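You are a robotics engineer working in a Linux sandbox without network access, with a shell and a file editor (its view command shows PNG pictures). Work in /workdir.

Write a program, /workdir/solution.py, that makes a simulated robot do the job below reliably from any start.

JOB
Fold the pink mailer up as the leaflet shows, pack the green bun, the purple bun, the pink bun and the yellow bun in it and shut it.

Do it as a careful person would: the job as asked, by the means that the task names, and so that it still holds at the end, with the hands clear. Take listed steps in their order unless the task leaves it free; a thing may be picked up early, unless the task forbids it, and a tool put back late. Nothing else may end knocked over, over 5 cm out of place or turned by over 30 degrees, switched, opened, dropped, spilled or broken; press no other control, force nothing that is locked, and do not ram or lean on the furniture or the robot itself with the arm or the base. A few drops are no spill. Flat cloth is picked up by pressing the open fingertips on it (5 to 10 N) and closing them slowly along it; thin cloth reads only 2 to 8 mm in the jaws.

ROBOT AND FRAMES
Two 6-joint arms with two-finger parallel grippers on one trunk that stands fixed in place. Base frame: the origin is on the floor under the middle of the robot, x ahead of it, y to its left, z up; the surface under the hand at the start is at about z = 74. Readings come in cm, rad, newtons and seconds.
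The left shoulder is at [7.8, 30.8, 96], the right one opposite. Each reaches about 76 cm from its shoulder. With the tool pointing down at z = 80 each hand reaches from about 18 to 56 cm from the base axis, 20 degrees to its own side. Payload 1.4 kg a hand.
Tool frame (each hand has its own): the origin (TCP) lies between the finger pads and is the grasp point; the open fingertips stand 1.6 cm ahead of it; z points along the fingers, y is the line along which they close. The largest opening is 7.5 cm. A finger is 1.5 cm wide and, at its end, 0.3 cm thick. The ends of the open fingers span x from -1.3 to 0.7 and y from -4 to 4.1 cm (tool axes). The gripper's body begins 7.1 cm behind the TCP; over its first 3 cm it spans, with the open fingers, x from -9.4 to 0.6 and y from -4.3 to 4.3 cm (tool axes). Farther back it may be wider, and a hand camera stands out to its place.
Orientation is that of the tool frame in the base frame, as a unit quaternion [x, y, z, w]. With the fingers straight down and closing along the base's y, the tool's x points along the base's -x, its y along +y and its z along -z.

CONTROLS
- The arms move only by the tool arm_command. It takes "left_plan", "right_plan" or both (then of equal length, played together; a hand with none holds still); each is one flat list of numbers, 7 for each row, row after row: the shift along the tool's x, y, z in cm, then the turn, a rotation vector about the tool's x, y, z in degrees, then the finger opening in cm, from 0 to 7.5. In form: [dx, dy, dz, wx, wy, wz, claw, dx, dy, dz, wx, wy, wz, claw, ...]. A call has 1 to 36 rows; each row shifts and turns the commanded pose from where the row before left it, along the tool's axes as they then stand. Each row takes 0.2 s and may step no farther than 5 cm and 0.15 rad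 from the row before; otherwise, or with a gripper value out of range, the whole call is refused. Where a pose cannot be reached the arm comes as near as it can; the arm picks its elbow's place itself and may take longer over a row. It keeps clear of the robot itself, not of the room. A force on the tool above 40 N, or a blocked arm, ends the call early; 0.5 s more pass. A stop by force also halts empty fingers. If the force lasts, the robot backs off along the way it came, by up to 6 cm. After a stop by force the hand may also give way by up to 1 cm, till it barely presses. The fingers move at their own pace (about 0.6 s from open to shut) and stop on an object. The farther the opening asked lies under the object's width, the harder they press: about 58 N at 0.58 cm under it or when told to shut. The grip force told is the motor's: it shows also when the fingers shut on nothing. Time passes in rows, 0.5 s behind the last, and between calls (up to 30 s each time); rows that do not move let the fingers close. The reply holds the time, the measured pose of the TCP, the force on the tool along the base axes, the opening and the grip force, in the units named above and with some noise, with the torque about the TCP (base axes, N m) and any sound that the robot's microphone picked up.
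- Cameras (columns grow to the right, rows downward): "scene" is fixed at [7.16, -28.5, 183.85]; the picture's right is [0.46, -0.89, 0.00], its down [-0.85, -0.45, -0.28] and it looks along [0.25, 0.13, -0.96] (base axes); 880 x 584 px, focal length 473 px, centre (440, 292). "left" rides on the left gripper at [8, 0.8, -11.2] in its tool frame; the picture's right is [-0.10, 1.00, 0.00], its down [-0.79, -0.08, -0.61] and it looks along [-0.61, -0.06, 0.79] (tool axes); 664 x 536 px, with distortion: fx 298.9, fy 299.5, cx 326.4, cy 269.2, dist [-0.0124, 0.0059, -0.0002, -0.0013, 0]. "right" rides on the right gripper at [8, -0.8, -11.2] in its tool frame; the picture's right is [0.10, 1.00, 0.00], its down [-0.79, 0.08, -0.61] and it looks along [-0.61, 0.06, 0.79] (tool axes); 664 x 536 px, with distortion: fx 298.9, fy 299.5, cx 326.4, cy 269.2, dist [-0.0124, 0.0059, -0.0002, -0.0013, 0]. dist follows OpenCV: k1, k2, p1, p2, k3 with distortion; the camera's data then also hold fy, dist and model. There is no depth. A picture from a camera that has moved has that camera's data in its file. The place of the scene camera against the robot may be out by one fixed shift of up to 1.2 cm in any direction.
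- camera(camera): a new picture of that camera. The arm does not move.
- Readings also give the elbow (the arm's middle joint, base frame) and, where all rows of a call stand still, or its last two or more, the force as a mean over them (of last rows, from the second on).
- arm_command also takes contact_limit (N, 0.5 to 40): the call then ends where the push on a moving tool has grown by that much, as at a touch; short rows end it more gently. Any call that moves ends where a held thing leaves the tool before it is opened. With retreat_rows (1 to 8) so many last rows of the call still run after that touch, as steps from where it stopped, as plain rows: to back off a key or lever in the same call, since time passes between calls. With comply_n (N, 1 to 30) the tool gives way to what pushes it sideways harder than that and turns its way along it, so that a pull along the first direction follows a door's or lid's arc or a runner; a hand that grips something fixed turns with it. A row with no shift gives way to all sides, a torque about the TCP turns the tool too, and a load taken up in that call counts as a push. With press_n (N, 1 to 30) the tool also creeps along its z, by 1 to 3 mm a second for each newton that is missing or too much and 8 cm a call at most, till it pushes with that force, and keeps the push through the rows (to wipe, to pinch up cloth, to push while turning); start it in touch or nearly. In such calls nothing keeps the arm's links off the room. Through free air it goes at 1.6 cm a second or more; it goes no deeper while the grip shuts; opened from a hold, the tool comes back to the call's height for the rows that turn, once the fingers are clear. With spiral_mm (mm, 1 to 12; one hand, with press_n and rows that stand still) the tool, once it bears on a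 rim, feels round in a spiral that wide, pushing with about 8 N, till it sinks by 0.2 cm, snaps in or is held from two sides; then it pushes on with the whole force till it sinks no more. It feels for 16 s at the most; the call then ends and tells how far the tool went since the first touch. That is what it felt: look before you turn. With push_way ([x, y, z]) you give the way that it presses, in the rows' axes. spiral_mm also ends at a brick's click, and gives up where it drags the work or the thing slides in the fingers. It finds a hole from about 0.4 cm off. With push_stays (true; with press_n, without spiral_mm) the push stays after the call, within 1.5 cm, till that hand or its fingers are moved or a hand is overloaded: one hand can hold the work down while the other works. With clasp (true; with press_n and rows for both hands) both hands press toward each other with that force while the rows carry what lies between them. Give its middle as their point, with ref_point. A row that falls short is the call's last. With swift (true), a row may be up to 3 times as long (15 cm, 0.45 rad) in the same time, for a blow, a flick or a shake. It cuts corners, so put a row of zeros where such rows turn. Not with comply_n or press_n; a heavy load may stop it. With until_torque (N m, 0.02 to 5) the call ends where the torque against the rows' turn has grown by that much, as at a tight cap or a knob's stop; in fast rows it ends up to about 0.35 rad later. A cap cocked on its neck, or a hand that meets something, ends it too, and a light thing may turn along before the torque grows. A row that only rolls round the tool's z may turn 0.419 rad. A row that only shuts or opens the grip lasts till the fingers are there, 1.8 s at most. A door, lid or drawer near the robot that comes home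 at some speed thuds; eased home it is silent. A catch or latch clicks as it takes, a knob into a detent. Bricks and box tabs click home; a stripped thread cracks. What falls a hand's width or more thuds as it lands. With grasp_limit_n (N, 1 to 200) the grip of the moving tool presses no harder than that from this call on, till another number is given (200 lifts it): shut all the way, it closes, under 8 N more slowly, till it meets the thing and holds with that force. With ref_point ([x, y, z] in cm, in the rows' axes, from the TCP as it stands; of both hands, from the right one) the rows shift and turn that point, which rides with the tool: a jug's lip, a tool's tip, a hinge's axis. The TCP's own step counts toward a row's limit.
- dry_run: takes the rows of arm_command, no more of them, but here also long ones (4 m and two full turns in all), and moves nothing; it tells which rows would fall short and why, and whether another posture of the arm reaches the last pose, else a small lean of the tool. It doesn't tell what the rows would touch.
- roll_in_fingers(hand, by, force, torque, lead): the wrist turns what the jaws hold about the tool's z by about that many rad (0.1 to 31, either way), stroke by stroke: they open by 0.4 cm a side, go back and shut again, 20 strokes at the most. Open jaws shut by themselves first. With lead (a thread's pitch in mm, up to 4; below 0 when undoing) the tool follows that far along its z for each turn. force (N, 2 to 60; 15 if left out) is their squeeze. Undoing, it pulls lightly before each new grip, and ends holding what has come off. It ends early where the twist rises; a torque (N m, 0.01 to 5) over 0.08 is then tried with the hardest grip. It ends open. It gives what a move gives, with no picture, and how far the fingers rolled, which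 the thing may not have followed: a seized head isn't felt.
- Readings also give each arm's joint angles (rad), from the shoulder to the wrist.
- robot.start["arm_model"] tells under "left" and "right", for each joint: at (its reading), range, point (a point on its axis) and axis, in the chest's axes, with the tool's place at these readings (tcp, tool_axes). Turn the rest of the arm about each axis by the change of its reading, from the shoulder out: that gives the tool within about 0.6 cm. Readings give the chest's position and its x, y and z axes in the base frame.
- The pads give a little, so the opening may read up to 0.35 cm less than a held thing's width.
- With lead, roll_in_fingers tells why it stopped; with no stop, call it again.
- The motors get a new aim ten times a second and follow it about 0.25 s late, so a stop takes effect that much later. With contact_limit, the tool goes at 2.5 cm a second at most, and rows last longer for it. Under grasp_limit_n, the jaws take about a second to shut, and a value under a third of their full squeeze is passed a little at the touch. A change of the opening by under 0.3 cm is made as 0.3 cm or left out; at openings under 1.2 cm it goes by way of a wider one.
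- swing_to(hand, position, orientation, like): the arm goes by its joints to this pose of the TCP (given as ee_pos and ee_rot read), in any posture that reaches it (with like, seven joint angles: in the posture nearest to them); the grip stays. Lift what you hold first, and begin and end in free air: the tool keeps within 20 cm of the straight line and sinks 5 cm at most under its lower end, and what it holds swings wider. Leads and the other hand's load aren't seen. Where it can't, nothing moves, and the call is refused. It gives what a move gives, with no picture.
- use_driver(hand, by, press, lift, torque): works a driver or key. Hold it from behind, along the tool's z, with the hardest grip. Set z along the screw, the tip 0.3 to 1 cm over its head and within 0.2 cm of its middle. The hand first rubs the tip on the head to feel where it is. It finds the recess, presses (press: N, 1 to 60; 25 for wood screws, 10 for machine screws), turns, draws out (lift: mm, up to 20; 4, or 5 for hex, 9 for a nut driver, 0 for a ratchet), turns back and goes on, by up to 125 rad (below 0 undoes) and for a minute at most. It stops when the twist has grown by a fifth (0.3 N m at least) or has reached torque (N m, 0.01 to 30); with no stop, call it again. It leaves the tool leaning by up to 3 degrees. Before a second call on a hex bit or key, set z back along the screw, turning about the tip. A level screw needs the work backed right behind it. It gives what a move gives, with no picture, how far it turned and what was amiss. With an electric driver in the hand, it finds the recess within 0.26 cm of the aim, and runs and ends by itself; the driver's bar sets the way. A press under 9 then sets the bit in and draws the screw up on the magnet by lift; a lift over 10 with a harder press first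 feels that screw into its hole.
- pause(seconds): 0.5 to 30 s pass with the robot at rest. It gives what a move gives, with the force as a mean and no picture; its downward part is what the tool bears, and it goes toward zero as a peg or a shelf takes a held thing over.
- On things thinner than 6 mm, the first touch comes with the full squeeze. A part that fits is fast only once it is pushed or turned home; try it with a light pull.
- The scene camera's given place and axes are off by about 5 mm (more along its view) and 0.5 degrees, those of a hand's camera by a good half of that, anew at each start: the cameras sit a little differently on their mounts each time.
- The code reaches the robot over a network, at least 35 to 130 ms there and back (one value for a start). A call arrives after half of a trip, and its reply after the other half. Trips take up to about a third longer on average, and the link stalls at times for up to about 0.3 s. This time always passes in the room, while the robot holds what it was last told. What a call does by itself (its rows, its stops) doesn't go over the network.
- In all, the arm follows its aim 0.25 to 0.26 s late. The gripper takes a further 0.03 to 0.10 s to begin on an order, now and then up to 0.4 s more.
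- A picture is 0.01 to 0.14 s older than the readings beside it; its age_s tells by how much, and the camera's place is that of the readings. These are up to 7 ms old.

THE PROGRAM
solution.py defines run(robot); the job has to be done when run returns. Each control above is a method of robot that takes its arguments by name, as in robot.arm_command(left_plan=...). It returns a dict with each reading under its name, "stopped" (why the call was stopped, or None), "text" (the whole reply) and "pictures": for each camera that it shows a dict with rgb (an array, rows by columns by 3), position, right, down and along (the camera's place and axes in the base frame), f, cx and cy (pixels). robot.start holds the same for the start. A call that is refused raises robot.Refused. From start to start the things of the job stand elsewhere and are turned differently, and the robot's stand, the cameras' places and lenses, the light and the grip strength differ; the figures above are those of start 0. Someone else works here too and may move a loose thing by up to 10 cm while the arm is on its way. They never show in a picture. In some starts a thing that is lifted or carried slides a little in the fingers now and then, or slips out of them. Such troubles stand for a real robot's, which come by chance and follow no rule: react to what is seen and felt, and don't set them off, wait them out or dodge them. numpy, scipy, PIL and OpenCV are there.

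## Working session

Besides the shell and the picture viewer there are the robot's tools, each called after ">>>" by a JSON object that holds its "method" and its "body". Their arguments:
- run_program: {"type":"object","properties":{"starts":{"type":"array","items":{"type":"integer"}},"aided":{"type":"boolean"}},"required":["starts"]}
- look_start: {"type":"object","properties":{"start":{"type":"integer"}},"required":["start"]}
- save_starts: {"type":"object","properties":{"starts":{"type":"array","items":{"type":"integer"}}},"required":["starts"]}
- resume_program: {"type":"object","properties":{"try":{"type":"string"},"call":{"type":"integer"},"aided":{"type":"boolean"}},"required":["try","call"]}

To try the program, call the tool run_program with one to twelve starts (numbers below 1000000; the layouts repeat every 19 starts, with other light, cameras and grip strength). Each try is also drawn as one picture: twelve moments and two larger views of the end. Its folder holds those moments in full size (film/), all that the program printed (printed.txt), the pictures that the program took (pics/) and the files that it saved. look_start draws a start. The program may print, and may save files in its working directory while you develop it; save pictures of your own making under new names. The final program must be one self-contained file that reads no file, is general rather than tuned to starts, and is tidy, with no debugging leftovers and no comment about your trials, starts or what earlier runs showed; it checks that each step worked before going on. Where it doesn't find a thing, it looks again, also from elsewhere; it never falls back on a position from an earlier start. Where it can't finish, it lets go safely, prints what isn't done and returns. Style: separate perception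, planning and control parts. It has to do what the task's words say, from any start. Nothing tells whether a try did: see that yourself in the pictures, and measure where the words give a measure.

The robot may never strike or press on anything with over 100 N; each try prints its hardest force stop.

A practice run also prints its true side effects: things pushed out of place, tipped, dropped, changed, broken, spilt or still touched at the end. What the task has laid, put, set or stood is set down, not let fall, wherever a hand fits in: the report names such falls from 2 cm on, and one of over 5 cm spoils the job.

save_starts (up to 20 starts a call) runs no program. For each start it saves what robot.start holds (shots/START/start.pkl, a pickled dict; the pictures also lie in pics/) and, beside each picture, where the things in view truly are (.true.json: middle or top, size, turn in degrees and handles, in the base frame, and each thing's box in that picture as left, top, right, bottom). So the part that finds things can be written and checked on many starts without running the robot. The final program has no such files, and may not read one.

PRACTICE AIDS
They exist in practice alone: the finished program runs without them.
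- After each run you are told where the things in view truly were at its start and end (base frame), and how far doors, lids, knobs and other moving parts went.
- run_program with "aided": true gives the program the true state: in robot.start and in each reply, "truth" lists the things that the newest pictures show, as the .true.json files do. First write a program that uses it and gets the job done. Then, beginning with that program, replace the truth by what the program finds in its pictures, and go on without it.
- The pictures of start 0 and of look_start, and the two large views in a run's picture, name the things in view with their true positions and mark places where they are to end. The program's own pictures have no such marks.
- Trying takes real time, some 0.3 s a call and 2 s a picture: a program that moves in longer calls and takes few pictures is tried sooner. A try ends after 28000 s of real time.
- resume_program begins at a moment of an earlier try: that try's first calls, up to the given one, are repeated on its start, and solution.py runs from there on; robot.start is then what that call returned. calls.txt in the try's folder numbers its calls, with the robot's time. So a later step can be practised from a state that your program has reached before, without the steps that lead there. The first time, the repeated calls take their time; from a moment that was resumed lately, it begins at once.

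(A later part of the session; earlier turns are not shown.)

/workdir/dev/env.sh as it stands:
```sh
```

```bash
cd /workdir/runs; cat > /workdir/dev/sm.sh <<'EOF'
#!/bin/bash
# summary of a batch
for d in /workdir/runs/$1*; do echo "$(basename $d): $(grep -c '^XX' $d/log.txt) setbacks; last: $(grep checkpoint $d/log.txt | tail -1 | cut -c15-60)"; awk '/^##/{s=$0} /^XX|Error|heard: thud|stopped in/{print "    " s " :: " $0}' $d/log.txt | sed -E 's/persist:[0-9]+ //; s/; the commanded pose is now the measured one//g; s/Setback//' | cut -c1-${W:-210}; done
EOF
chmod +x /workdir/dev/sm.sh; /workdir/dev/sm.sh 076
```

```text
076_start11: 6 setbacks; last: find_mailer call 33 t 30.80 (27.1 -10.7 4) 
    ## clear the table 0 :: XX ('the green bun was not found') clear_table:2465 find_buns:2388
    ## clear the table 1 :: XX ('the green bun was not found') clear_table:2465 find_buns:2388
    ## clear the table 2 :: XX ('the green bun was not found') clear_table:2465 find_buns:2388
    ## clear the table 3 :: XX ('the green bun was not found') clear_table:2465 find_buns:2388
    ## clear the table 4 :: XX ('the green bun was not found') clear_table:2465 find_buns:2388
    ## clear the table 5 :: XX ('the green bun was not found') clear_table:2465 find_buns:2388
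076_start12: 2 setbacks; last: shut_lid call 579 t 922.50 (28.8 7.6 2) bw=91.
    ## raise the front and back walls 0 :: XX ('the crease of the left back ear stands at only 0 degrees') raise_walls:2132 lift_back_wall:2065 poke:2054 expect:2016
    ## raise the front and back walls 1 :: XX ('the crease of the front stands at only 68 degrees') raise_walls:2149 expect:2016
076_start15: 6 setbacks; last: find_mailer call 33 t 34.50 (28.3 -6.1 13) 
    ## clear the table 0 :: XX ('the pink bun is not as it was seen') clear_table:2469 tidy:2459 pick_bun:2412 sight_bun:2399
    ## clear the table 1 :: XX ('the pink bun was not found') clear_table:2465 find_buns:2388
    ## clear the table 2 :: XX ('the pink bun was not found') clear_table:2465 find_buns:2388
    ## clear the table 3 :: XX ('the pink bun was not found') clear_table:2465 find_buns:2388
    ## clear the table 4 :: XX ('the pink bun was not found') clear_table:2465 find_buns:2388
    ## clear the table 5 :: XX ('the pink bun was not found') clear_table:2465 find_buns:2388
076_start16: 2 setbacks; last: shut_lid call 597 t 1014.20 (29.8 10.5 4) bw=9
    ## clear the table 0 :: XX ('the yellow bun is not as it was seen') clear_table:2469 tidy:2459 pick_bun:2409 sight_bun:2399
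    ## fold the right wing 0 :: XX ('the mailer was not made out') fold_wing:2518 steady:1987 take:1940 observe:1901
    ## shut the lid 0 ::   !! call 563 ['stopped in row 1 (left hand): the held thing left the tool']
076_start17: 0 setbacks; last: shut_lid call 568 t 952.10 (30.2 7.1 1) bw=91.
076_start18: 2 setbacks; last: shut_lid call 627 t 1019.20 (29.8 8.1 2) bw=91
    ## lock the right end 0 :: XX ('the tab of the right end did not click') lock_end:2325
    ## pack the purple bun 0 :: XX ('the purple bun is not as it was seen') pack:2495 pick_bun:2409 sight_bun:2399
076_start7: 1 setbacks; last: shut_lid call 574 t 931.70 (28.3 10.9 6) bw=91
    ## lock the left end 0 ::   !! call 330 ['stopped in row 30 (left hand): the held thing left the tool']
    ## pack the pink bun 0 :: XX ('the pink bun is not as it was seen') pack:2495 pick_bun:2409 sight_bun:2399
076_start9: 11 setbacks; last: pack_yellow_bun call 497 t 793.50 (33.6 -0.6 -
    ## pack the pink bun 0 ::   !! call 395 ['stopped in row 10 (right hand): the held thing left the tool']
    ## pack the pink bun 0 :: XX ('the arm was stopped: stopped in row 10 (right hand): the held thing left the tool') pack:2503 move:1725 play:1708
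    ## pack the yellow bun 0 :: XX ('the yellow bun is not as it was seen') pack:2495 pick_bun:2409 sight_bun:2399
    ## pack the yellow bun 1 ::   !! call 446 ['stopped in row 4 (right hand): the held thing left the tool']
    ## pack the yellow bun 1 :: XX ('the arm was stopped: stopped in row 4 (right hand): the held thing left the tool') pack:2500 go:1866 play:1708
    ## pack the yellow bun 2 ::   !! call 465 ['stopped in row 5 (right hand): the held thing left the tool']
    ## pack the yellow bun 2 :: XX ('the arm was stopped: stopped in row 5 (right hand): the held thing left the tool') pack:2495 pick_bun:2418 move:1725 play:1708
    ## pack the yellow bun 3 :: XX ('the yellow bun is not in the hand') recover:2622 hands_off:2614 put_aside:2446 set_bun_down:2435 check_load:2426
    ## fold the right wing 0 :: XX ('the crease of the right wing stands at only 49 degrees') fold_wing:2519 expect:2016
    ## fold the right wing 1 :: XX ('the crease of the right wing stands at only 46 degrees') fold_wing:2519 expect:2016
    ## fold the right wing 2 :: XX ('the crease of the right wing stands at only 46 degrees') fold_wing:2519 expect:2016
    ## fold the right wing 3 :: XX ('the crease of the right wing stands at only 46 degrees') fold_wing:2519 expect:2016
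    ## fold the right wing 4 :: XX ('the crease of the right wing stands at only 47 degrees') fold_wing:2519 expect:2016
    ## fold the right wing 5 :: XX ('the crease of the right wing stands at only 46 degrees') fold_wing:2519 expect:2016
```

```bash
cd /workdir/dev; . ./env.sh; wc -l src/*; ./sm.sh 076 2>&1 | cut -c1-220 | head -80
```

```text
   121 src/00_geometry.py
   132 src/10_arm.py
   164 src/20_mailer.py
   176 src/30_vision.py
   208 src/32_track.py
    51 src/33_things.py
   118 src/34_buns.py
   180 src/35_room.py
   314 src/37_plan.py
   137 src/38_planbuns.py
   153 src/40_control.py
   264 src/50_hands.py
   318 src/60_fold.py
   174 src/70_pack.py
    70 src/75_shut.py
    83 src/80_job.py
  2663 total
076_start11: 6 setbacks; last: find_mailer call 33 t 30.80 (27.1 -10.7 4) 
    ## clear the table 0 :: XX ('the green bun was not found') clear_table:2465 find_buns:2388
    ## clear the table 1 :: XX ('the green bun was not found') clear_table:2465 find_buns:2388
    ## clear the table 2 :: XX ('the green bun was not found') clear_table:2465 find_buns:2388
    ## clear the table 3 :: XX ('the green bun was not found') clear_table:2465 find_buns:2388
    ## clear the table 4 :: XX ('the green bun was not found') clear_table:2465 find_buns:2388
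    ## clear the table 5 :: XX ('the green bun was not found') clear_table:2465 find_buns:2388
076_start12: 2 setbacks; last: shut_lid call 579 t 922.50 (28.8 7.6 2) bw=91.
    ## raise the front and back walls 0 :: XX ('the crease of the left back ear stands at only 0 degrees') raise_walls:2132 lift_back_wall:2065 poke:2054 expect:2016
    ## raise the front and back walls 1 :: XX ('the crease of the front stands at only 68 degrees') raise_walls:2149 expect:2016
076_start15: 6 setbacks; last: find_mailer call 33 t 34.50 (28.3 -6.1 13) 
    ## clear the table 0 :: XX ('the pink bun is not as it was seen') clear_table:2469 tidy:2459 pick_bun:2412 sight_bun:2399
    ## clear the table 1 :: XX ('the pink bun was not found') clear_table:2465 find_buns:2388
    ## clear the table 2 :: XX ('the pink bun was not found') clear_table:2465 find_buns:2388
    ## clear the table 3 :: XX ('the pink bun was not found') clear_table:2465 find_buns:2388
    ## clear the table 4 :: XX ('the pink bun was not found') clear_table:2465 find_buns:2388
    ## clear the table 5 :: XX ('the pink bun was not found') clear_table:2465 find_buns:2388
076_start16: 2 setbacks; last: shut_lid call 597 t 1014.20 (29.8 10.5 4) bw=9
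    ## clear the table 0 :: XX ('the yellow bun is not as it was seen') clear_table:2469 tidy:2459 pick_bun:2409 sight_bun:2399
    ## fold the right wing 0 :: XX ('the mailer was not made out') fold_wing:2518 steady:1987 take:1940 observe:1901
    ## shut the lid 0 ::   !! call 563 ['stopped in row 1 (left hand): the held thing left the tool']
076_start17: 0 setbacks; last: shut_lid call 568 t 952.10 (30.2 7.1 1) bw=91.
076_start18: 2 setbacks; last: shut_lid call 627 t 1019.20 (29.8 8.1 2) bw=91
    ## lock the right end 0 :: XX ('the tab of the right end did not click') lock_end:2325
    ## pack the purple bun 0 :: XX ('the purple bun is not as it was seen') pack:2495 pick_bun:2409 sight_bun:2399
076_start7: 1 setbacks; last: shut_lid call 574 t 931.70 (28.3 10.9 6) bw=91
    ## lock the left end 0 ::   !! call 330 ['stopped in row 30 (left hand): the held thing left the tool']
    ## pack the pink bun 0 :: XX ('the pink bun is not as it was seen') pack:2495 pick_bun:2409 sight_bun:2399
076_start9: 11 setbacks; last: pack_yellow_bun call 497 t 793.50 (33.6 -0.6 -
    ## pack the pink bun 0 ::   !! call 395 ['stopped in row 10 (right hand): the held thing left the tool']
    ## pack the pink bun 0 :: XX ('the arm was stopped: stopped in row 10 (right hand): the held thing left the tool') pack:2503 move:1725 play:1708
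    ## pack the yellow bun 0 :: XX ('the yellow bun is not as it was seen') pack:2495 pick_bun:2409 sight_bun:2399
    ## pack the yellow bun 1 ::   !! call 446 ['stopped in row 4 (right hand): the held thing left the tool']
    ## pack the yellow bun 1 :: XX ('the arm was stopped: stopped in row 4 (right hand): the held thing left the tool') pack:2500 go:1866 play:1708
    ## pack the yellow bun 2 ::   !! call 465 ['stopped in row 5 (right hand): the held thing left the tool']
    ## pack the yellow bun 2 :: XX ('the arm was stopped: stopped in row 5 (right hand): the held thing left the tool') pack:2495 pick_bun:2418 move:1725 play:1708
    ## pack the yellow bun 3 :: XX ('the yellow bun is not in the hand') recover:2622 hands_off:2614 put_aside:2446 set_bun_down:2435 check_load:2426
    ## fold the right wing 0 :: XX ('the crease of the right wing stands at only 49 degrees') fold_wing:2519 expect:2016
    ## fold the right wing 1 :: XX ('the crease of the right wing stands at only 46 degrees') fold_wing:2519 expect:2016
    ## fold the right wing 2 :: XX ('the crease of the right wing stands at only 46 degrees') fold_wing:2519 expect:2016
    ## fold the right wing 3 :: XX ('the crease of the right wing stands at only 46 degrees') fold_wing:2519 expect:2016
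    ## fold the right wing 4 :: XX ('the crease of the right wing stands at only 47 degrees') fold_wing:2519 expect:2016
    ## fold the right wing 5 :: XX ('the crease of the right wing stands at only 46 degrees') fold_wing:2519 expect:2016
```

```bash
cd /workdir/dev; cat src/34_buns.py; cat src/70_pack.py
```

```text
BUN_COLOURS = {"green": (-0.40, -0.45), "purple": (-0.20, 0.16), "pink": (-0.01, 0.0), "yellow": (-0.15, -0.38)}
FOOT, COVER = block((-2.4, 2.4), (-2.4, 2.4), (0, 0.55)), block((-2.2, 2.2), (-2.2, 2.2), (0.55, BUN_HEIGHT))
SWIRL = block(*[np.linspace(-0.7, 0.7, 4)] * 2, (1.9, 2.2, 2.5))
BALL = np.array([unit(way) for way in block(*[(-1, 0, 1)] * 3) if way.any()])
TRAY_MOUTH = block((-4.9, 4.9), (-11.9, 11.9), [WALL + CARD])


def hull_mask(size, pixels):
    return cv2.fillConvexPoly(np.zeros(size, np.uint8), cv2.convexHull(np.round(pixels * 16).astype(np.int32)), 1, shift=4)


def table_top(bare):
    """The hull of the large bare patches in a picture."""
    _, labels, stats, _ = cv2.connectedComponentsWithStats(cv2.morphologyEx(bare.astype(np.uint8), cv2.MORPH_OPEN, np.ones((9, 9))))
    pixels = np.argwhere(np.isin(labels, 1 + np.flatnonzero(stats[1:, cv2.CC_STAT_AREA] > 2000)))
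    return hull_mask(bare.shape, pixels[:, ::-1]) if len(pixels) else 0


class BunFinder:
    """Finds buns in a picture, on the table and in the tray: each is a coloured swirl under a clear cover on a gold foot."""

    def __init__(self, view, mailer, known, balls):
        """`known` buns and the `balls` that cover the arms are left out of account."""
        self.view, self.mailer, self.known = view, mailer, known
        self.red, self.blue = view.red - view.card[0], view.blue - view.card[1]
        wood = view.wood > 0
        table = [np.median(layer[wood][::7]) for layer in (self.red, self.blue)] if wood.sum() > 2000 else (-0.07, -0.33)
        odd = np.clip((np.hypot((self.red - table[0]) / 0.07, (self.blue - table[1]) / 0.11) - 0.6) / 0.8, 0, 1)
        tray = self.mask([apply(mailer.pose, TRAY_MOUTH)] * bool(mailer.locked()))
        odd = np.where(tray, np.clip(np.maximum(-self.red / 0.06, (-self.blue - 0.2) / 0.15), 0, 1), odd)
        around = cv2.blur(view.light * (1 - odd), (71, 71)) / (cv2.blur(1 - odd, (71, 71)) + 1e-4)
        lit = (view.light > around - 0.3) & ((view.light < around + 0.6) | (self.blue < -0.3) | tray)
        free = ~self.mask([bun.dots() for bun in known] + [centre + radius * BALL for centre, radius in balls])
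        self.gold = lit * free * np.clip((np.where(tray, -0.25, table[1] - 0.08) - self.blue) / 0.15, 0, 1) * (self.red > -0.25)
        self.bare, self.pack = (1 - odd) * free, np.maximum(odd * lit * free * table_top(odd < 0.3), self.gold)
        card = view.pink * ~tray * free
        self.votes = np.dstack([self.pack * (1 - card) - self.bare - 0.5 * card, 3 * self.gold - self.pack - self.bare])

    def mask(self, bodies):
        """The pixels that these convex bodies cover."""
        covered = np.zeros(self.view.size, np.uint8)
        for pixels, depth in map(self.view.project, bodies):
            covered |= hull_mask(self.view.size, pixels) if depth.min() > 2 else 0
        return covered > 0

    def spots(self):
        """Places that may hold a bun: small things with some gold amid bare table."""
        cell = 0.4
        xs, ys = np.arange(10, 88, cell), np.arange(-72, 72, cell)
        pixels, depth = self.view.project(np.stack(np.meshgrid(xs, ys, [TABLE + 2.1], indexing="ij"), -1)[:, :, 0])
        seen = self.view.holds(pixels) & (depth > 8) & (depth < self.view.f / 2.5)
        radii = np.hypot(*np.meshgrid(*[np.arange(-15, 16) * cell] * 2))

        def mean(layer, inner, outer):
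            ring = ((radii >= inner) & (radii <= outer)).astype(np.float32)
            return cv2.filter2D((sample(layer, pixels) * seen).astype(np.float32), -1, ring / ring.sum())

        score = mean(self.pack, 0, 2.6) * np.minimum(mean(self.bare, 4.2, 6.0) + 0.2, 1) * np.minimum(0.5 + 20 * mean(self.gold, 1.5, 4.5), 1)
        for _ in range(10):
            i, j = np.unravel_index(score.argmax(), score.shape)
            if score[i, j] > 0.3:
                yield on_table(xs[i], ys[j], 0)
            score[max(i - 10, 0):i + 11, max(j - 10, 0):j + 11] = 0

    def stencils(self, bun, to_patch, size):
        """How the votes for the pack's silhouette and for its gold foot are to be weighed."""
        frame = bun.frame()
        foot, cover = (hull_mask(size, to_patch(self.view.project(apply(frame, part))[0])) for part in (FOOT, COVER))
        inside = foot | cover
        deep, clear = (cv2.distanceTransform(mask, cv2.DIST_L2, 3) for mask in (inside, 1 - inside))
        shape = inside * np.clip(1.5 - deep / 8, 0.15, 1) - (1 - inside) * np.clip(1.5 - clear / 8, 0, 1)
        gold = foot & (1 - cover) if apply(inverse(frame), self.view.pose[:3, 3])[2] > 0.55 else foot
        return [(layer / np.abs(shape).sum()).astype(np.float32) for layer in (shape, gold)]

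    def slide(self, tried, reach):
        """The best of these postures at one place, slid by up to `reach` to where it fits, and how well its silhouette does."""
        view, centre = self.view, apply(tried[0].pose, (0, 0, 2.2))
        middle, depth = view.project(centre)
        if depth < 6 or not view.holds(middle):
            return tried[0], 0.0
        dot, slack, half = depth / view.f / 0.1, int(reach / 0.1), 56
        patch = cv2.warpAffine(self.votes.astype(np.float32), np.c_[np.eye(2) * dot, half + slack - middle * dot], (2 * (half + slack) + 1,) * 2)
        found = []
        for bun in tried:
            stencils = self.stencils(bun, lambda pixels: (pixels - middle) * dot + half, (2 * half + 1,) * 2)
            shape, gold = (cv2.matchTemplate(layer, stencil, cv2.TM_CCORR) for layer, stencil in zip(cv2.split(patch), stencils))
            _, best, _, at = cv2.minMaxLoc(shape + gold)
            found.append((best - (bun.toppled != tried[0].toppled) * 0.1 * dot ** 0.5, bun, at, float(shape[at[::-1]])))
        _, bun, at, score = max(found, key=lambda fit: fit[0])
        point = meet_level(view.pose, view.rays(middle + (np.array(at) - slack) / dot), centre[2])[0][0]
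        return bun.moved(shift(*point - centre)), score

    def fit(self, guess, reach, postures=(0, 90, 180)):
        """The bun near the guess that fits best, and how well it does, from 0 to 1."""
        tried = [Bun(guess.pose @ turn("z", yaw), toppled) for toppled in sorted(postures, key=lambda t: t != guess.toppled)
                 for yaw in np.arange(-45, 315 if toppled == 90 else 45, 9.0)]
        bun, score = self.slide(tried, reach)
        return self.slide([Bun(bun.pose @ turn("z", yaw), bun.toppled) for yaw in range(-8, 9, 2)], 0.6) if score > 0.1 else (bun, score)

    def colours_of(self, bun):
        """The colours that this bun may have: any if it is toppled so that its swirl doesn't show."""
        pixels = self.view.project(apply(bun.frame(), SWIRL))[0]
        hue = np.array([np.median(sample(layer, pixels)) for layer in (self.red, self.blue)])
        misses = {colour: np.linalg.norm((hue - own) * (1.4, 1)) for colour, own in BUN_COLOURS.items()}
        return [colour for colour, miss in misses.items() if miss <= min(0.26, *misses.values())] or list(BUN_COLOURS) * bool(bun.toppled)

    def find(self, colours, tray):
        """Those buns of these colours that are seen in the tray, or else on the table."""
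        spots = [self.mailer.pose @ shift(0, y, CARD) for y in (-7.5, -2.5, 2.5, 7.5)] if tray else self.spots()
        found = {}
        for bun, score in sorted((self.fit(Bun(pose), 3.0) for pose in spots), key=lambda fit: -fit[1]):
            own = set(self.colours_of(bun)) & set(colours) if score > 0.5 - 0.1 * tray and self.mailer.holds(bun) == tray else ()
            if score > 0.3: note("    seen", self.view.name, pose3(bun.pose), bun.toppled, self.colours_of(bun), score)  # DEV
            if len(own) == 1 and all(np.linalg.norm((bun.pose - other.pose)[:2, 3]) > 3.5 for other in (*found.values(), *self.known)):
                found.setdefault(own.pop(), bun)
        return found


class Packer(Hands):
    """Moves the buns."""
    SOFT_GRIP = 3.0

    def __init__(self, robot):
        super().__init__(robot)
        self.loads = {}

    def missing_buns(self):
        known = (*self.world.buns, *self.world.packed, *(pick.colour for pick in self.loads.values()))
        return [colour for colour in BUN_ORDER if colour not in known]

    def note_bun(self, colour, bun):
        world = self.world
        note("found", colour, pose3(bun.pose), bun.toppled, "in box", pose3(inverse(self.mailer.pose) @ bun.pose), sits_well(world, bun))  # DEV
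        if sits_well(world, bun):
            world.packed[colour] = bun.moved(inverse(self.mailer.pose))
        else:
            world.buns[colour] = bun

    def bun_finder(self, view):
        world = self.world
        arms = [world.arm(hand, self.rig.goal(hand), 3.0) for hand in HANDS if hand != view.name]
        return BunFinder(view, self.mailer, world.standing(), [ball for arm in arms if arm is not None for ball in zip(*arm)])

    def spot_buns(self, *cameras):
        for camera in cameras:
            if self.missing_buns():
                for colour, bun in self.bun_finder(self.rig.look(camera)).find(self.missing_buns(), tray=False).items():
                    self.note_bun(colour, bun)

    def look_into_tray(self, hand):
        self.go(hand, tray_lookout(hand, self.mailer), 7.5)
        fit = self.observe([hand])
        fit.views[0].pose = fit.cameras[0]
        for colour, bun in self.bun_finder(fit.views[0]).find(self.missing_buns(), tray=True).items():
            self.note_bun(colour, bun)
        self.stand_by(hand)

    def find_buns(self):
        """Look for the buns whose places aren't known: with the cameras as they stand, in the tray, then from all over the table."""
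        self.spot_buns(*CAMERAS[::-1])
        for hand in HANDS:
            if self.missing_buns() and self.mailer.locked() and self.world.hand_score(hand, self.mailer, tray_lookout(hand, self.mailer), 7.5) > 0:
                self.look_into_tray(hand)
        for hand, pose in lookouts():
            if self.missing_buns() and self.world.hand_score(hand, self.mailer, pose, 7.5) > 0.5:
                self.go(hand, pose, 7.5)
                self.idle.add(hand)
                self.spot_buns(hand, "scene")
        if self.missing_buns():
            raise Setback("the %s bun was not found" % self.missing_buns()[0])

    def sight_bun(self, hand, colour, within, postures):
        """Correct a bun's place from the hand's camera. It is a setback if that is by over so many cm, or if the bun lies otherwise."""
        guess = self.world.buns.pop(colour)
        bun, score = self.bun_finder(self.rig.look(hand)).fit(guess, 3.0, postures)
        note("sight", colour, pose3(bun.pose), bun.toppled, score)  # DEV
        if score > 0.34:
            self.world.buns[colour] = bun
        change = untwist(inverse(guess.pose) @ bun.pose)
        if score <= 0.34 or np.linalg.norm(change[:2]) > within or abs(change[5]) > 55 or bun.toppled != guess.toppled:
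            raise Setback("the %s bun is not as it was seen" % colour)

    def pick_bun(self, pick):
        rig, buns, hand, colour = self.rig, self.world.buns, pick.hand, pick.colour
        note("pick", colour, pick.score, pick.lean, buns[colour].toppled, pick.toppled, pick.in_tray)  # DEV
        self.go(hand, buns[colour].pose @ pick.look, 7.5)
        self.sight_bun(hand, colour, 4.5, (0, 90, 180))
        pose = within_reach(self.world, hand, buns[colour].pose @ pick.grip)
        rig.move(hand, shift(0, 0, 0.4) @ pose @ shift(0, 0, -3.5), pick.opening, step=2.5)
        rig.retrim(hand, (1, 1, 1))
        self.sight_bun(hand, colour, 1.0, [buns[colour].toppled])
        rig.move(hand, pose, step=1.5)
        rig.settle(hand, 0.2)
        self.sight_bun(hand, colour, 1.0, [buns[colour].toppled])
        rig.move(hand, pose, 0.0, rest=8, grasp_limit_n=self.SOFT_GRIP)
        show(self, hand, "bun w %.2f f %.1f" % (rig.width(hand), rig.state[hand + "_grasp_force"]))  # DEV
        buntruth(self, colour)  # DEV
        del buns[colour]
        self.loads[hand] = pick
        rig.move(hand, shift(0, 0, 7.5 if pick.in_tray else 2.5) @ pose @ shift(0, 0, -max(pick.lean - 30, 0) / 25), step=1.0, rest=2)
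        self.check_load(hand)

    def holds_bun(self, hand):
        return hand in self.loads and 3.6 < self.rig.width(hand) < 6.3

    def check_load(self, hand):
        if not self.holds_bun(hand):
            raise Setback("the %s bun is not in the hand" % self.loads.pop(hand).colour)

    def set_bun_down(self, hand, pose, spare):
        """Lower the held bun till the tool is at this pose, open the fingers by so much and draw back."""
        rig = self.rig
        rig.move(hand, shift(0, 0, 0.6) @ pose, step=1.5)
        rig.settle(hand)
        rig.move(hand, shift(0, 0, -0.2) @ pose, step=0.4)
        show(self, hand, "set w %.2f" % rig.width(hand))  # DEV
        self.check_load(hand)
        rig.move(hand, rig.goal(hand), rig.width(hand) + spare, rest=3, holding=False)
        del self.loads[hand]
        rig.move(hand, pose @ shift(0, 0, -7), step=1.5, holding=False)

    def put_aside(self, hand):
        """Set the held bun down at the side of the table."""
        self.check_load(hand)
        pick = self.loads[hand]
        bun = best_siding(self.world, pick, self.rig.at(hand))
        self.go(hand, shift(0, 0, 2.5) @ bun.pose @ pick.leave, load=3.4)
        self.set_bun_down(hand, bun.pose @ pick.leave, 2.5)
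        self.world.buns[pick.colour] = bun
        self.rig.look(hand)  # DEV
        buntruth(self, pick.colour)  # DEV

    def handy(self, colour):
        """Can this bun be packed from where and as it is?"""
        bun = self.world.buns[colour]
        return not bun.toppled and not self.mailer.holds(bun) and best_pick(self.world, colour, PACK_LEANS).score > 0.4

    def tidy(self, picks):
        """Move aside the bun that is the easiest to take."""
        pick = max(picks, key=lambda pick: pick.score)
        self.pick_bun(pick)
        self.put_aside(pick.hand)
        self.park(pick.hand)

    def clear_table(self):
        """Set aside the buns that are in the way of the folding, or can't be packed from where they are."""
        self.find_buns()
        for _ in range(len(BUN_ORDER) + 2):
            waiting = [colour for colour, bun in self.world.buns.items() if in_the_way(bun) or not self.handy(colour)]
            if waiting:
                self.tidy([tidying_pick(self.world, colour) for colour in waiting])

    def centre_tray(self):
        """Bring the tray to where each bun that is left can be put in."""
        def poses(hand):
            count = sum(hand_for(bun.pose) == hand for bun in self.world.buns.values())
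            berths = best_berth(self.world, hand, count - 1) if count else None
            return lambda m: [] if berths is None else [packing_poses(hand, m, 10, *berths)[i] for i in (0, 3, 5)]

        holder = next(iter(self.grips), OTHER[hand_for(self.mailer.pose)])
        self.present(self.steady(holder), poses(OTHER[holder]), (33, 0, 0), staying=False, own_poses=poses(holder))

    def pack(self, colour):
        rig, world = self.rig, self.world
        self.find_buns()
        for _ in range(3):
            if colour in world.buns and not self.handy(colour):
                self.release_all()
                self.tidy([tidying_pick(world, colour)])
        if colour in world.packed:
            return
        hand = hand_for(world.buns[colour].pose)
        berths = best_berth(world, hand, sum(hand_for(bun.pose) == hand for bun in world.buns.values()) - 1)
        pick = best_pick(world, colour, PACK_LEANS[2:] if SIDE[hand] * berths[1] < -5 else PACK_LEANS)
        if self.grips or world.reach_score(hand, self.mailer, packing_poses(hand, self.mailer, pick.lean, *berths)) < 0.3:
            self.centre_tray()
        self.pick_bun(pick)
        if rig.width(hand) > BUN + 0.35:
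            raise Setback("the %s bun sits askew in the hand" % colour)
        beside, *over, low, there = packing_poses(hand, self.mailer, pick.lean, *berths)
        self.make_room(hand, [over[-1], there])
        self.go(hand, beside, load=3.4)
        rig.retrim(hand, (1, 1, 1))
        self.check_load(hand)
        rig.move(hand, [*over, low], step=1.5)
        self.set_bun_down(hand, there, 0.9)
        self.look_into_tray(hand)
        buntruth(self, colour)  # DEV
        if colour not in world.packed:
            raise Setback("the %s bun does not sit well in the mailer" % colour)
```

```bash
cd /workdir/dev; cat src/38_planbuns.py; cat src/75_shut.py src/80_job.py; cat src/33_things.py
```

```text
# ======================================================================== planning: the buns

BERTHS, BUN_ROW, BUN_TILT = (8.15, 2.72, -2.72, -8.15), 1.3, 17.0
PACK_LEANS, TABLE_LEANS = (0, 10, 20, 30), (0, 10, 20, -10, 30, -20, 40, -30, 48, 54, 58)


def hand_for(pose):
    return "left" if pose[1, 3] > 0 else "right"


def in_the_way(bun):
    """Is a bun where the mailer and the hands will be while it is folded?"""
    return abs(bun.pose[1, 3]) < 41 and bun.pose[0, 3] < 62


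def bun_grip(hand, lean, heading=0, tilt=0):
    """The tool in a bun's level frame: from above, and leaning back toward its camera. A flat reach holds with the very tips."""
    attitude = turn("z", heading) @ turn("x", tilt) @ upright(hand, 0, lean)
    return place((0, 0, 2.75 if abs(lean) > 30 else 3.0), attitude, (-0.3, 0, 0.5 + max(lean - 40, 0) / 25))


class Pick:
    """A way to take a bun. Fingers that come a little askew or tilted square it up as they shut."""
    FLOP = 22.0

    def __init__(self, world, colour, lean, heading, skew, tilt, righting):
        self.colour, self.lean, bun = colour, lean, world.buns[colour]
        self.hand, self.in_tray = hand_for(bun.pose), world.mailer.holds(bun)
        self.opening = 6.0 if self.in_tray else 7.5
        self.grip = bun_grip(self.hand, lean, heading + skew, tilt)
        back = turn("z", heading + skew) @ shift(-0.36 * max(lean - 25, 0), 0, 0)
        self.look = back @ bun_grip(self.hand, min(lean, 25), 0, tilt) @ shift(0, 0, -7)
        held = inverse(bun.frame()) @ bun.pose @ bun_grip(self.hand, lean, heading)
        self.toppled = bun.toppled - 90 * righting
        self.leave = Bun(np.eye(4), self.toppled).frame(self.FLOP * righting) @ held
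        self.score = self.room(world, bun.pose @ self.grip)

    def room(self, world, pose):
        """Room for the hand at this pose and on its way there."""
        poses = (pose, pose @ shift(0, 0, -7))
        return min(1.0, *(world.hand_score(self.hand, world.mailer, p, self.opening, without=[self.colour]) for p in poses))


def best_pick(world, colour, leans, headings=(0, 90, -90, 180), righting=False):
    best, tilts = None, (0, BUN_TILT, -BUN_TILT) if world.mailer.holds(world.buns[colour]) else (0,)
    for skew, tilt, lean, heading in itertools.product((0, 12, -12, 24, -24), tilts, leans, headings):
        cost = 0.004 * abs(lean) + 0.0002 * abs(heading) + 0.015 * abs(skew) + 0.01 * abs(tilt)
        if best is None or 1.0 - cost > best.score:
            pick = Pick(world, colour, lean, heading, skew, tilt, righting)
            pick.score -= cost
            best = pick if best is None or pick.score > best.score else best
    return best


def tidying_pick(world, colour):
    """The best way to move a bun aside; if it lies toppled, one that turns it back by a quarter on the way."""
    if world.buns[colour].toppled:
        for leans, heading in (((-20, -28, -12), 0), ((48, 42, 54), 180)):
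            pick = best_pick(world, colour, leans, [heading], righting=True)
            if pick.score > 0.1:
                return pick
    return best_pick(world, colour, TABLE_LEANS)


def within_reach(world, hand, pose):
    """The pose, drawn toward the shoulder if the elbow would be all but straight."""
    inward = unit((arm_foot(hand)[:3, 3] - pose[:3, 3]) * (1, 1, 0))
    for by in np.arange(0, 2.1, 0.25):
        q = world.cal[hand].joints_for(shift(*by * inward) @ pose)
        if q is not None and q[2] > JOINT_LOW[2] + 0.08:
            break
    return shift(*by * inward) @ pose


def best_siding(world, pick, near):
    """A free place for a bun at the hand's side of the table, close to the tool's present pose."""
    others = [bun.pose[:2, 3] for bun in world.buns.values()] + [(0, 0)]
    card, best = cKDTree(world.mailer.dots()[:, :2]), (-99.0, None)
    for x, y, yaw in itertools.product((32, 38, 44, 50), (45, 49), range(-180, 180, 45)):
        spot = on_table(x, SIDE[pick.hand] * y, yaw)
        free = min(np.linalg.norm(others - spot[:2, 3], axis=1).min() - 9, card.query(spot[:2, 3])[0] - 5,
                   x - world.table_edge - 4, world.table_sides[pick.hand] - y - 4, 1.0)
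        way = untwist(inverse(near) @ spot @ pick.leave)
        cost = 0.005 * np.linalg.norm(way[:3]) + 0.001 * np.linalg.norm(way[3:]) + 0.03 * (49 - y) + 0.05 * bool(yaw % 90)
        if free - cost > best[0]:
            best = max(best, (min(free, pick.room(world, spot @ pick.leave)) - cost, spot), key=lambda found: found[0])
    note("siding", pick.colour, "%.2f" % best[0], pose3(best[1]))  # DEV
    return Bun(best[1], pick.toppled)


def free_berths(world):
    taken = [min(BERTHS, key=lambda y: abs(y - bun.pose[1, 3])) for bun in world.packed.values()]
    return [y for y in BERTHS if y not in taken]


def sits_well(world, bun):
    """Does a bun stand upright at a free berth in the tray, clear of where the tuck goes in?"""
    (front, low, _), (_, high, _) = (f(bun.moved(inverse(world.mailer.pose)).dots(), axis=0) for f in (np.min, np.max))
    return world.mailer.holds(bun) and not bun.toppled and front > -4.0 and any(y - 3.4 < low and high < y + 3.4 for y in free_berths(world))


def best_berth(world, hand, following):
    """Where a bun enters the tray and where it is to stand, leaving room at the hand's own end for so many that follow."""
    free = free_berths(world)[::SIDE[hand]]
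    berth, low, high = free[min(following, len(free) - 1)], -8.8, 8.8
    for bun in world.packed.values():
        if bun.pose[1, 3] < berth:
            low = max(low, bun.dots()[:, 1].max() + BUN / 2 + 0.45)
        else:
            high = min(high, bun.dots()[:, 1].min() - BUN / 2 - 0.45)
    return np.clip((SIDE[hand] * BERTHS[0], berth), low, high) if low < high else np.full(2, (low + high) / 2)


def over_berth(hand, mailer, lean, y, up=0.0, ahead=0.0):
    """The tool with a bun that stands on its front edge, so that the wrist keeps off the lid. The camera is toward the hand's own end."""
    bun = Bun(mailer.pose @ shift(BUN_ROW - ahead, y, CARD + up))
    return bun.frame(-BUN_TILT) @ bun_grip(hand, lean, -90 * SIDE[hand])


def packing_poses(hand, mailer, lean, enter, berth):
    """The tool with a bun: low beside the tray, up and over its end wall, down in it, and at the berth."""
    s = SIDE[hand]
    stops = ((21 * s, 1.5, 1.0), (17 * s, 2.0, 1.0), (17 * s, 7.2, 1.0), (enter, 7.2, 1.0), (enter, 0.8, 0.0), (berth, 0.0, 0.0))
    return [over_berth(hand, mailer, lean, *stop) for stop in stops]


def tray_lookout(hand, mailer):
    """From here the hand's camera sees all of the tray's floor."""
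    return over_berth(hand, mailer, 0, 5 * SIDE[hand], 11.0, 0.0)


def lookouts():
    """Hands and their poses for looking over all of the table."""
    for (x, y, z, lean), hand in itertools.product(((28, 26, 21, 0), (30, 46, 21, 0), (44, 24, 21, 14), (42, 44, 21, 14), (24, 8, 29, 20)), HANDS):
        yield hand, place((x, y * SIDE[hand], TABLE + z), upright(hand, 0, lean))


class Shutter(WallFolder):
    """Folds the lid's flaps and shuts it."""
    LID_HOLD = (25, 5.5)

    def fold_wing(self, side):
        wing = side + " wing"
        if self.mailer.angles[wing] < 83:
            self.push_flap(self.steady(OTHER[side], *self.LID_HOLD), "wing", (34, 0, 6), 153)
        self.expect(wing, 83)

    def fold_tuck(self, hand):
        """With the tray held, take the tuck by its end and crease it."""
        tuck, peak = tuck_grip(hand), 86
        if self.mailer.angles["tuck"] < 32:
            self.present(self.steady(OTHER[hand], *self.LID_HOLD),
                         lambda m: [tuck.pose(m) @ shift(0, 0, -4), tuck.pose(m.folded({"tuck": peak}))],
                         (34, -9, -21), [{"tuck": 12}, {"tuck": 40}])
            self.take(tuck)
            self.lead(tuck, [self.mailer.folded({"tuck": peak})])
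            self.rig.wait(6)
            self.lead(tuck, [self.mailer.folded({"tuck": rest_after(peak - 6)})])
            self.let_go(hand)
            self.stand_by(hand)
            self.observe([hand, "scene"], [scan_of("tuck", 0, 69)])
        self.expect("tuck", 32)

    def set_backstop(self, hand):
        rig = self.rig
        self.go(hand, backstop_pose(hand, self.mailer, -1.5), 0.0)
        rig.move(hand, backstop_pose(hand, self.mailer, -0.4), step=1)
        rig.settle(hand)
        rig.move(hand, backstop_pose(hand, self.mailer, 0.1))

    def press_lid(self, hand):
        """Steer the tuck in between the fingers and press the lid down. Both aims are led on as the arms yield."""
        rig, other = self.rig, OTHER[hand]
        rows = closing_rows(hand, self.mailer)
        self.go(hand, shift(0, 0, 1.5) @ rows[0][0], 6.5)
        rig.settle(hand)
        stop, backstop, extra = rig.at(other)[:3, 3], rig.goal(other), {h: np.zeros(3) for h in HANDS}
        for pose, opening, steering in rows:
            rig.play({hand: rig.blended(hand, [(shift(*extra[hand]) @ pose, opening)], step=0.7),
                      other: rig.rows(other, shift(*extra[other]) @ backstop)}, holding=False)
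            yielded = (rig.at(other)[:3, 3] - stop) * (1, 1, 0)
            extra[other] -= yielded
            if steering:
                wanted = apply(pose, ridge_tip(hand, steering, opening)) + yielded * (steering > 0)
                extra[hand] += wanted - apply(rig.at(hand), ridge_tip(hand, steering, rig.width(hand)))
                extra[hand] *= min(1.0, 2.5 / np.linalg.norm(extra[hand]))
            rig.look(hand)  # DEV
            show(self, hand, "lid w %.1f yield %s extra %s" % (rig.width(hand), yielded, extra[hand]))  # DEV
        rig.wait(8)
        rig.nudge(hand, (0, 0, 9), holding=False)

    def shut_lid(self, hand):
        other = OTHER[hand]
        if self.mailer.angles["lid"] < 85:
            self.present(self.steady(other, *self.LID_HOLD), lambda m: [row[0] for row in closing_rows(hand, m)[::4]], (32, 14, 0),
                         staying=False, own_poses=lambda m: [backstop_pose(other, m, lead) for lead in (-1.5, 0)])
            self.set_backstop(other)
            self.press_lid(hand)
            self.rig.move(other, backstop_pose(other, self.mailer, -2.0), step=1)
            self.mailer = self.mailer.folded({"lid": 90, "tuck": 90})
            self.stand_by(hand)
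            self.stand_by(other)
            self.rig.wait(10)
            self.observe(CAMERAS, [scan_of("lid", 30, 93)])
        self.expect("lid", 85)


class Job(Packer, Shutter, EndFolder):
    TRIES = 6

    def prepare(self):
        self.survey()
        self.calibrate()

    def steps(self):
        """What is to be done, the method that does it with its arguments, and the scans that tell how it stands after a setback."""
        def scans(*names):
            return [scan_of(name, 0, 104, 4) for name in names]

        ears = ["%s %s ear" % (side, wall) for side in HANDS for wall in ("back", "front")]
        yield "find the mailer", self.prepare, (), None
        yield "clear the table", self.clear_table, (), []
        yield "raise the front and back walls", self.raise_walls, (), scans("back", "front", *ears)
        for ear in ears:
            yield "fold the %s in" % ear, self.fold_ear, ear.split()[:2], scans(ear, "back", "front")
        for side in HANDS[::-1]:
            yield "raise the %s end" % side, self.raise_end, [side], scans(side + " outer")
        for side in HANDS[::-1]:
            yield "lock the %s end" % side, self.lock_end, [side], [scan_of_end(side)] + scans("back", "front") * (side == "right")
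        for colour in BUN_ORDER:
            yield "pack the %s bun" % colour, self.pack, [colour], []
        for side in HANDS[::-1]:
            yield "fold the %s wing" % side, self.fold_wing, [side], scans(side + " wing")
        yield "fold the tuck", self.fold_tuck, ["left"], scans("tuck")
        yield "shut the lid", self.shut_lid, ["left"], scans("lid", "tuck")

    def hands_off(self):
        """Set down or let go of whatever the hands hold, and draw them back a little."""
        for hand in HANDS:
            if self.holds_bun(hand):
                self.put_aside(hand)
            elif hand not in self.idle:
                self.loads.pop(hand, None)
                width = self.rig.width(hand)
                self.let_go(hand, width + 1.5 * (width > 0.08))

    def recover(self, scans):
        """Take the hands out of the way and find out how things stand."""
        self.hands_off()
        if scans is not None:
            self.mailer = self.mailer.folded({"base": 0})
            self.observe(["scene", *self.idle], scans)
            for hand in HANDS:
                self.stand_by(hand)
            self.observe(CAMERAS, scans)

    def persist(self, what, method, arguments, scans):
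        for attempt in range(self.TRIES):
            try:
                note("##", what, attempt)  # DEV
                if attempt:
                    self.recover(scans)
                method(*arguments)
                save(self, what.replace("the ", "").replace(" ", "_"))  # DEV
                return
            except (Setback, self.rig.robot.Refused) as setback:
                trace()  # DEV
                print("could not %s: %s" % (what, setback))
        raise Unfinished(what)

    def finish(self):
        try:
            self.hands_off()
            for hand in HANDS:
                self.park(hand)
        except (Setback, self.rig.robot.Refused) as setback:
            print("the hands could not be parked: %s" % setback)

    def run(self, first=0):
        steps = list(self.steps())[first:]
        try:
            while steps:
                self.persist(*steps[0])
                del steps[0]
        except Unfinished:
            print("not done: " + "; ".join(step[0] for step in steps))
        if self.mailer:
            self.finish()


LEAFLET_WIDTH, LEAFLET_HEIGHT, LEAFLET_LEAN = 42.0, 30.6, 29.5


def leaflet_points(flat):
    """Points (across, up) of the leaning leaflet, from the middle of its foot."""
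    return apply(turn("y", LEAFLET_LEAN), np.c_[np.zeros(len(flat)), flat])


def find_leaflet(views):
    """Where the middle of the leaflet's foot stands: its white margin is to be brighter than what is round it."""
    corners = np.array([(-1, 0), (1, 0), (1, 2), (-1, 2)]) * (LEAFLET_WIDTH / 2, LEAFLET_HEIGHT / 2)
    rim, ways = along_rim(corners, 2.5)
    out = ways[:, ::-1] * (1, -1)
    best, steps = np.array([66.0, 0.0, 0.0]), [np.arange(-n, n + 1) for n in (9, 17, 4)]
    for size in (2.0, 0.8, 0.3):
        grid = best + np.stack(np.meshgrid(*steps), -1).reshape(-1, 3) * (size, size, 2.5 * size)
        poses = np.array([on_table(*g) for g in grid])
        score = np.zeros(len(grid))
        for view in views:
            paper = cv2.morphologyEx(view.paper, cv2.MORPH_CLOSE, np.ones((7, 7)))
            seen = []
            for sign in (-1, 1):
                points = np.einsum("kij,nj->kni", poses[:, :3, :3], leaflet_points(rim + sign * size * out))
                pixels, depth = view.project(points + poses[:, None, :3, 3])
                seen.append((sample(paper, pixels), sample(view.wood, pixels), view.holds(pixels) & (depth > 5)))
            (inner, bare, known), (outer, table, known_too) = seen
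            score += ((inner * (1 - outer) * (1 + table) - bare) * known * known_too).sum(1)
        best, steps = grid[score.argmax()], [np.arange(-3, 4)] * 3
    return on_table(*best), float(score.max())


def leaflet_dots(pose):
    """Points all over the leaflet and its prop."""
    across = np.linspace(-LEAFLET_WIDTH / 2, LEAFLET_WIDTH / 2, 25)
    face = leaflet_points(np.array([(y, h) for y in across for h in np.linspace(0.3, LEAFLET_HEIGHT, 18)]))
    ends = [(x, y, z) for y in across[[0, -1]] for x in np.arange(2, 17, 2) for z in np.arange(0.3, 1.7 * x, 2) if z < 18]
    return apply(pose, np.vstack([face, ends]))


def find_table(views):
    """The least x at which the table top is seen, and how far it is seen to reach on each hand's side."""
    xs, ys = np.arange(6, 60, 0.5), np.arange(-64, 64, 0.5)
    ground = np.stack(np.meshgrid(xs, ys, [TABLE], indexing="ij"), -1)[:, :, 0]
    seen = np.zeros(ground.shape[:2], bool)
    for view in views:
        pixels, depth = view.project(ground)
        seen |= (sample(view.wood, pixels) > 0.5) & view.holds(pixels) & (depth > 5)
    wide = ys[seen.sum(0) > 20]
    return float(xs[np.argmax(seen.sum(1) > 25)]), {"left": wide.max(initial=50), "right": -wide.min(initial=-50)}
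```

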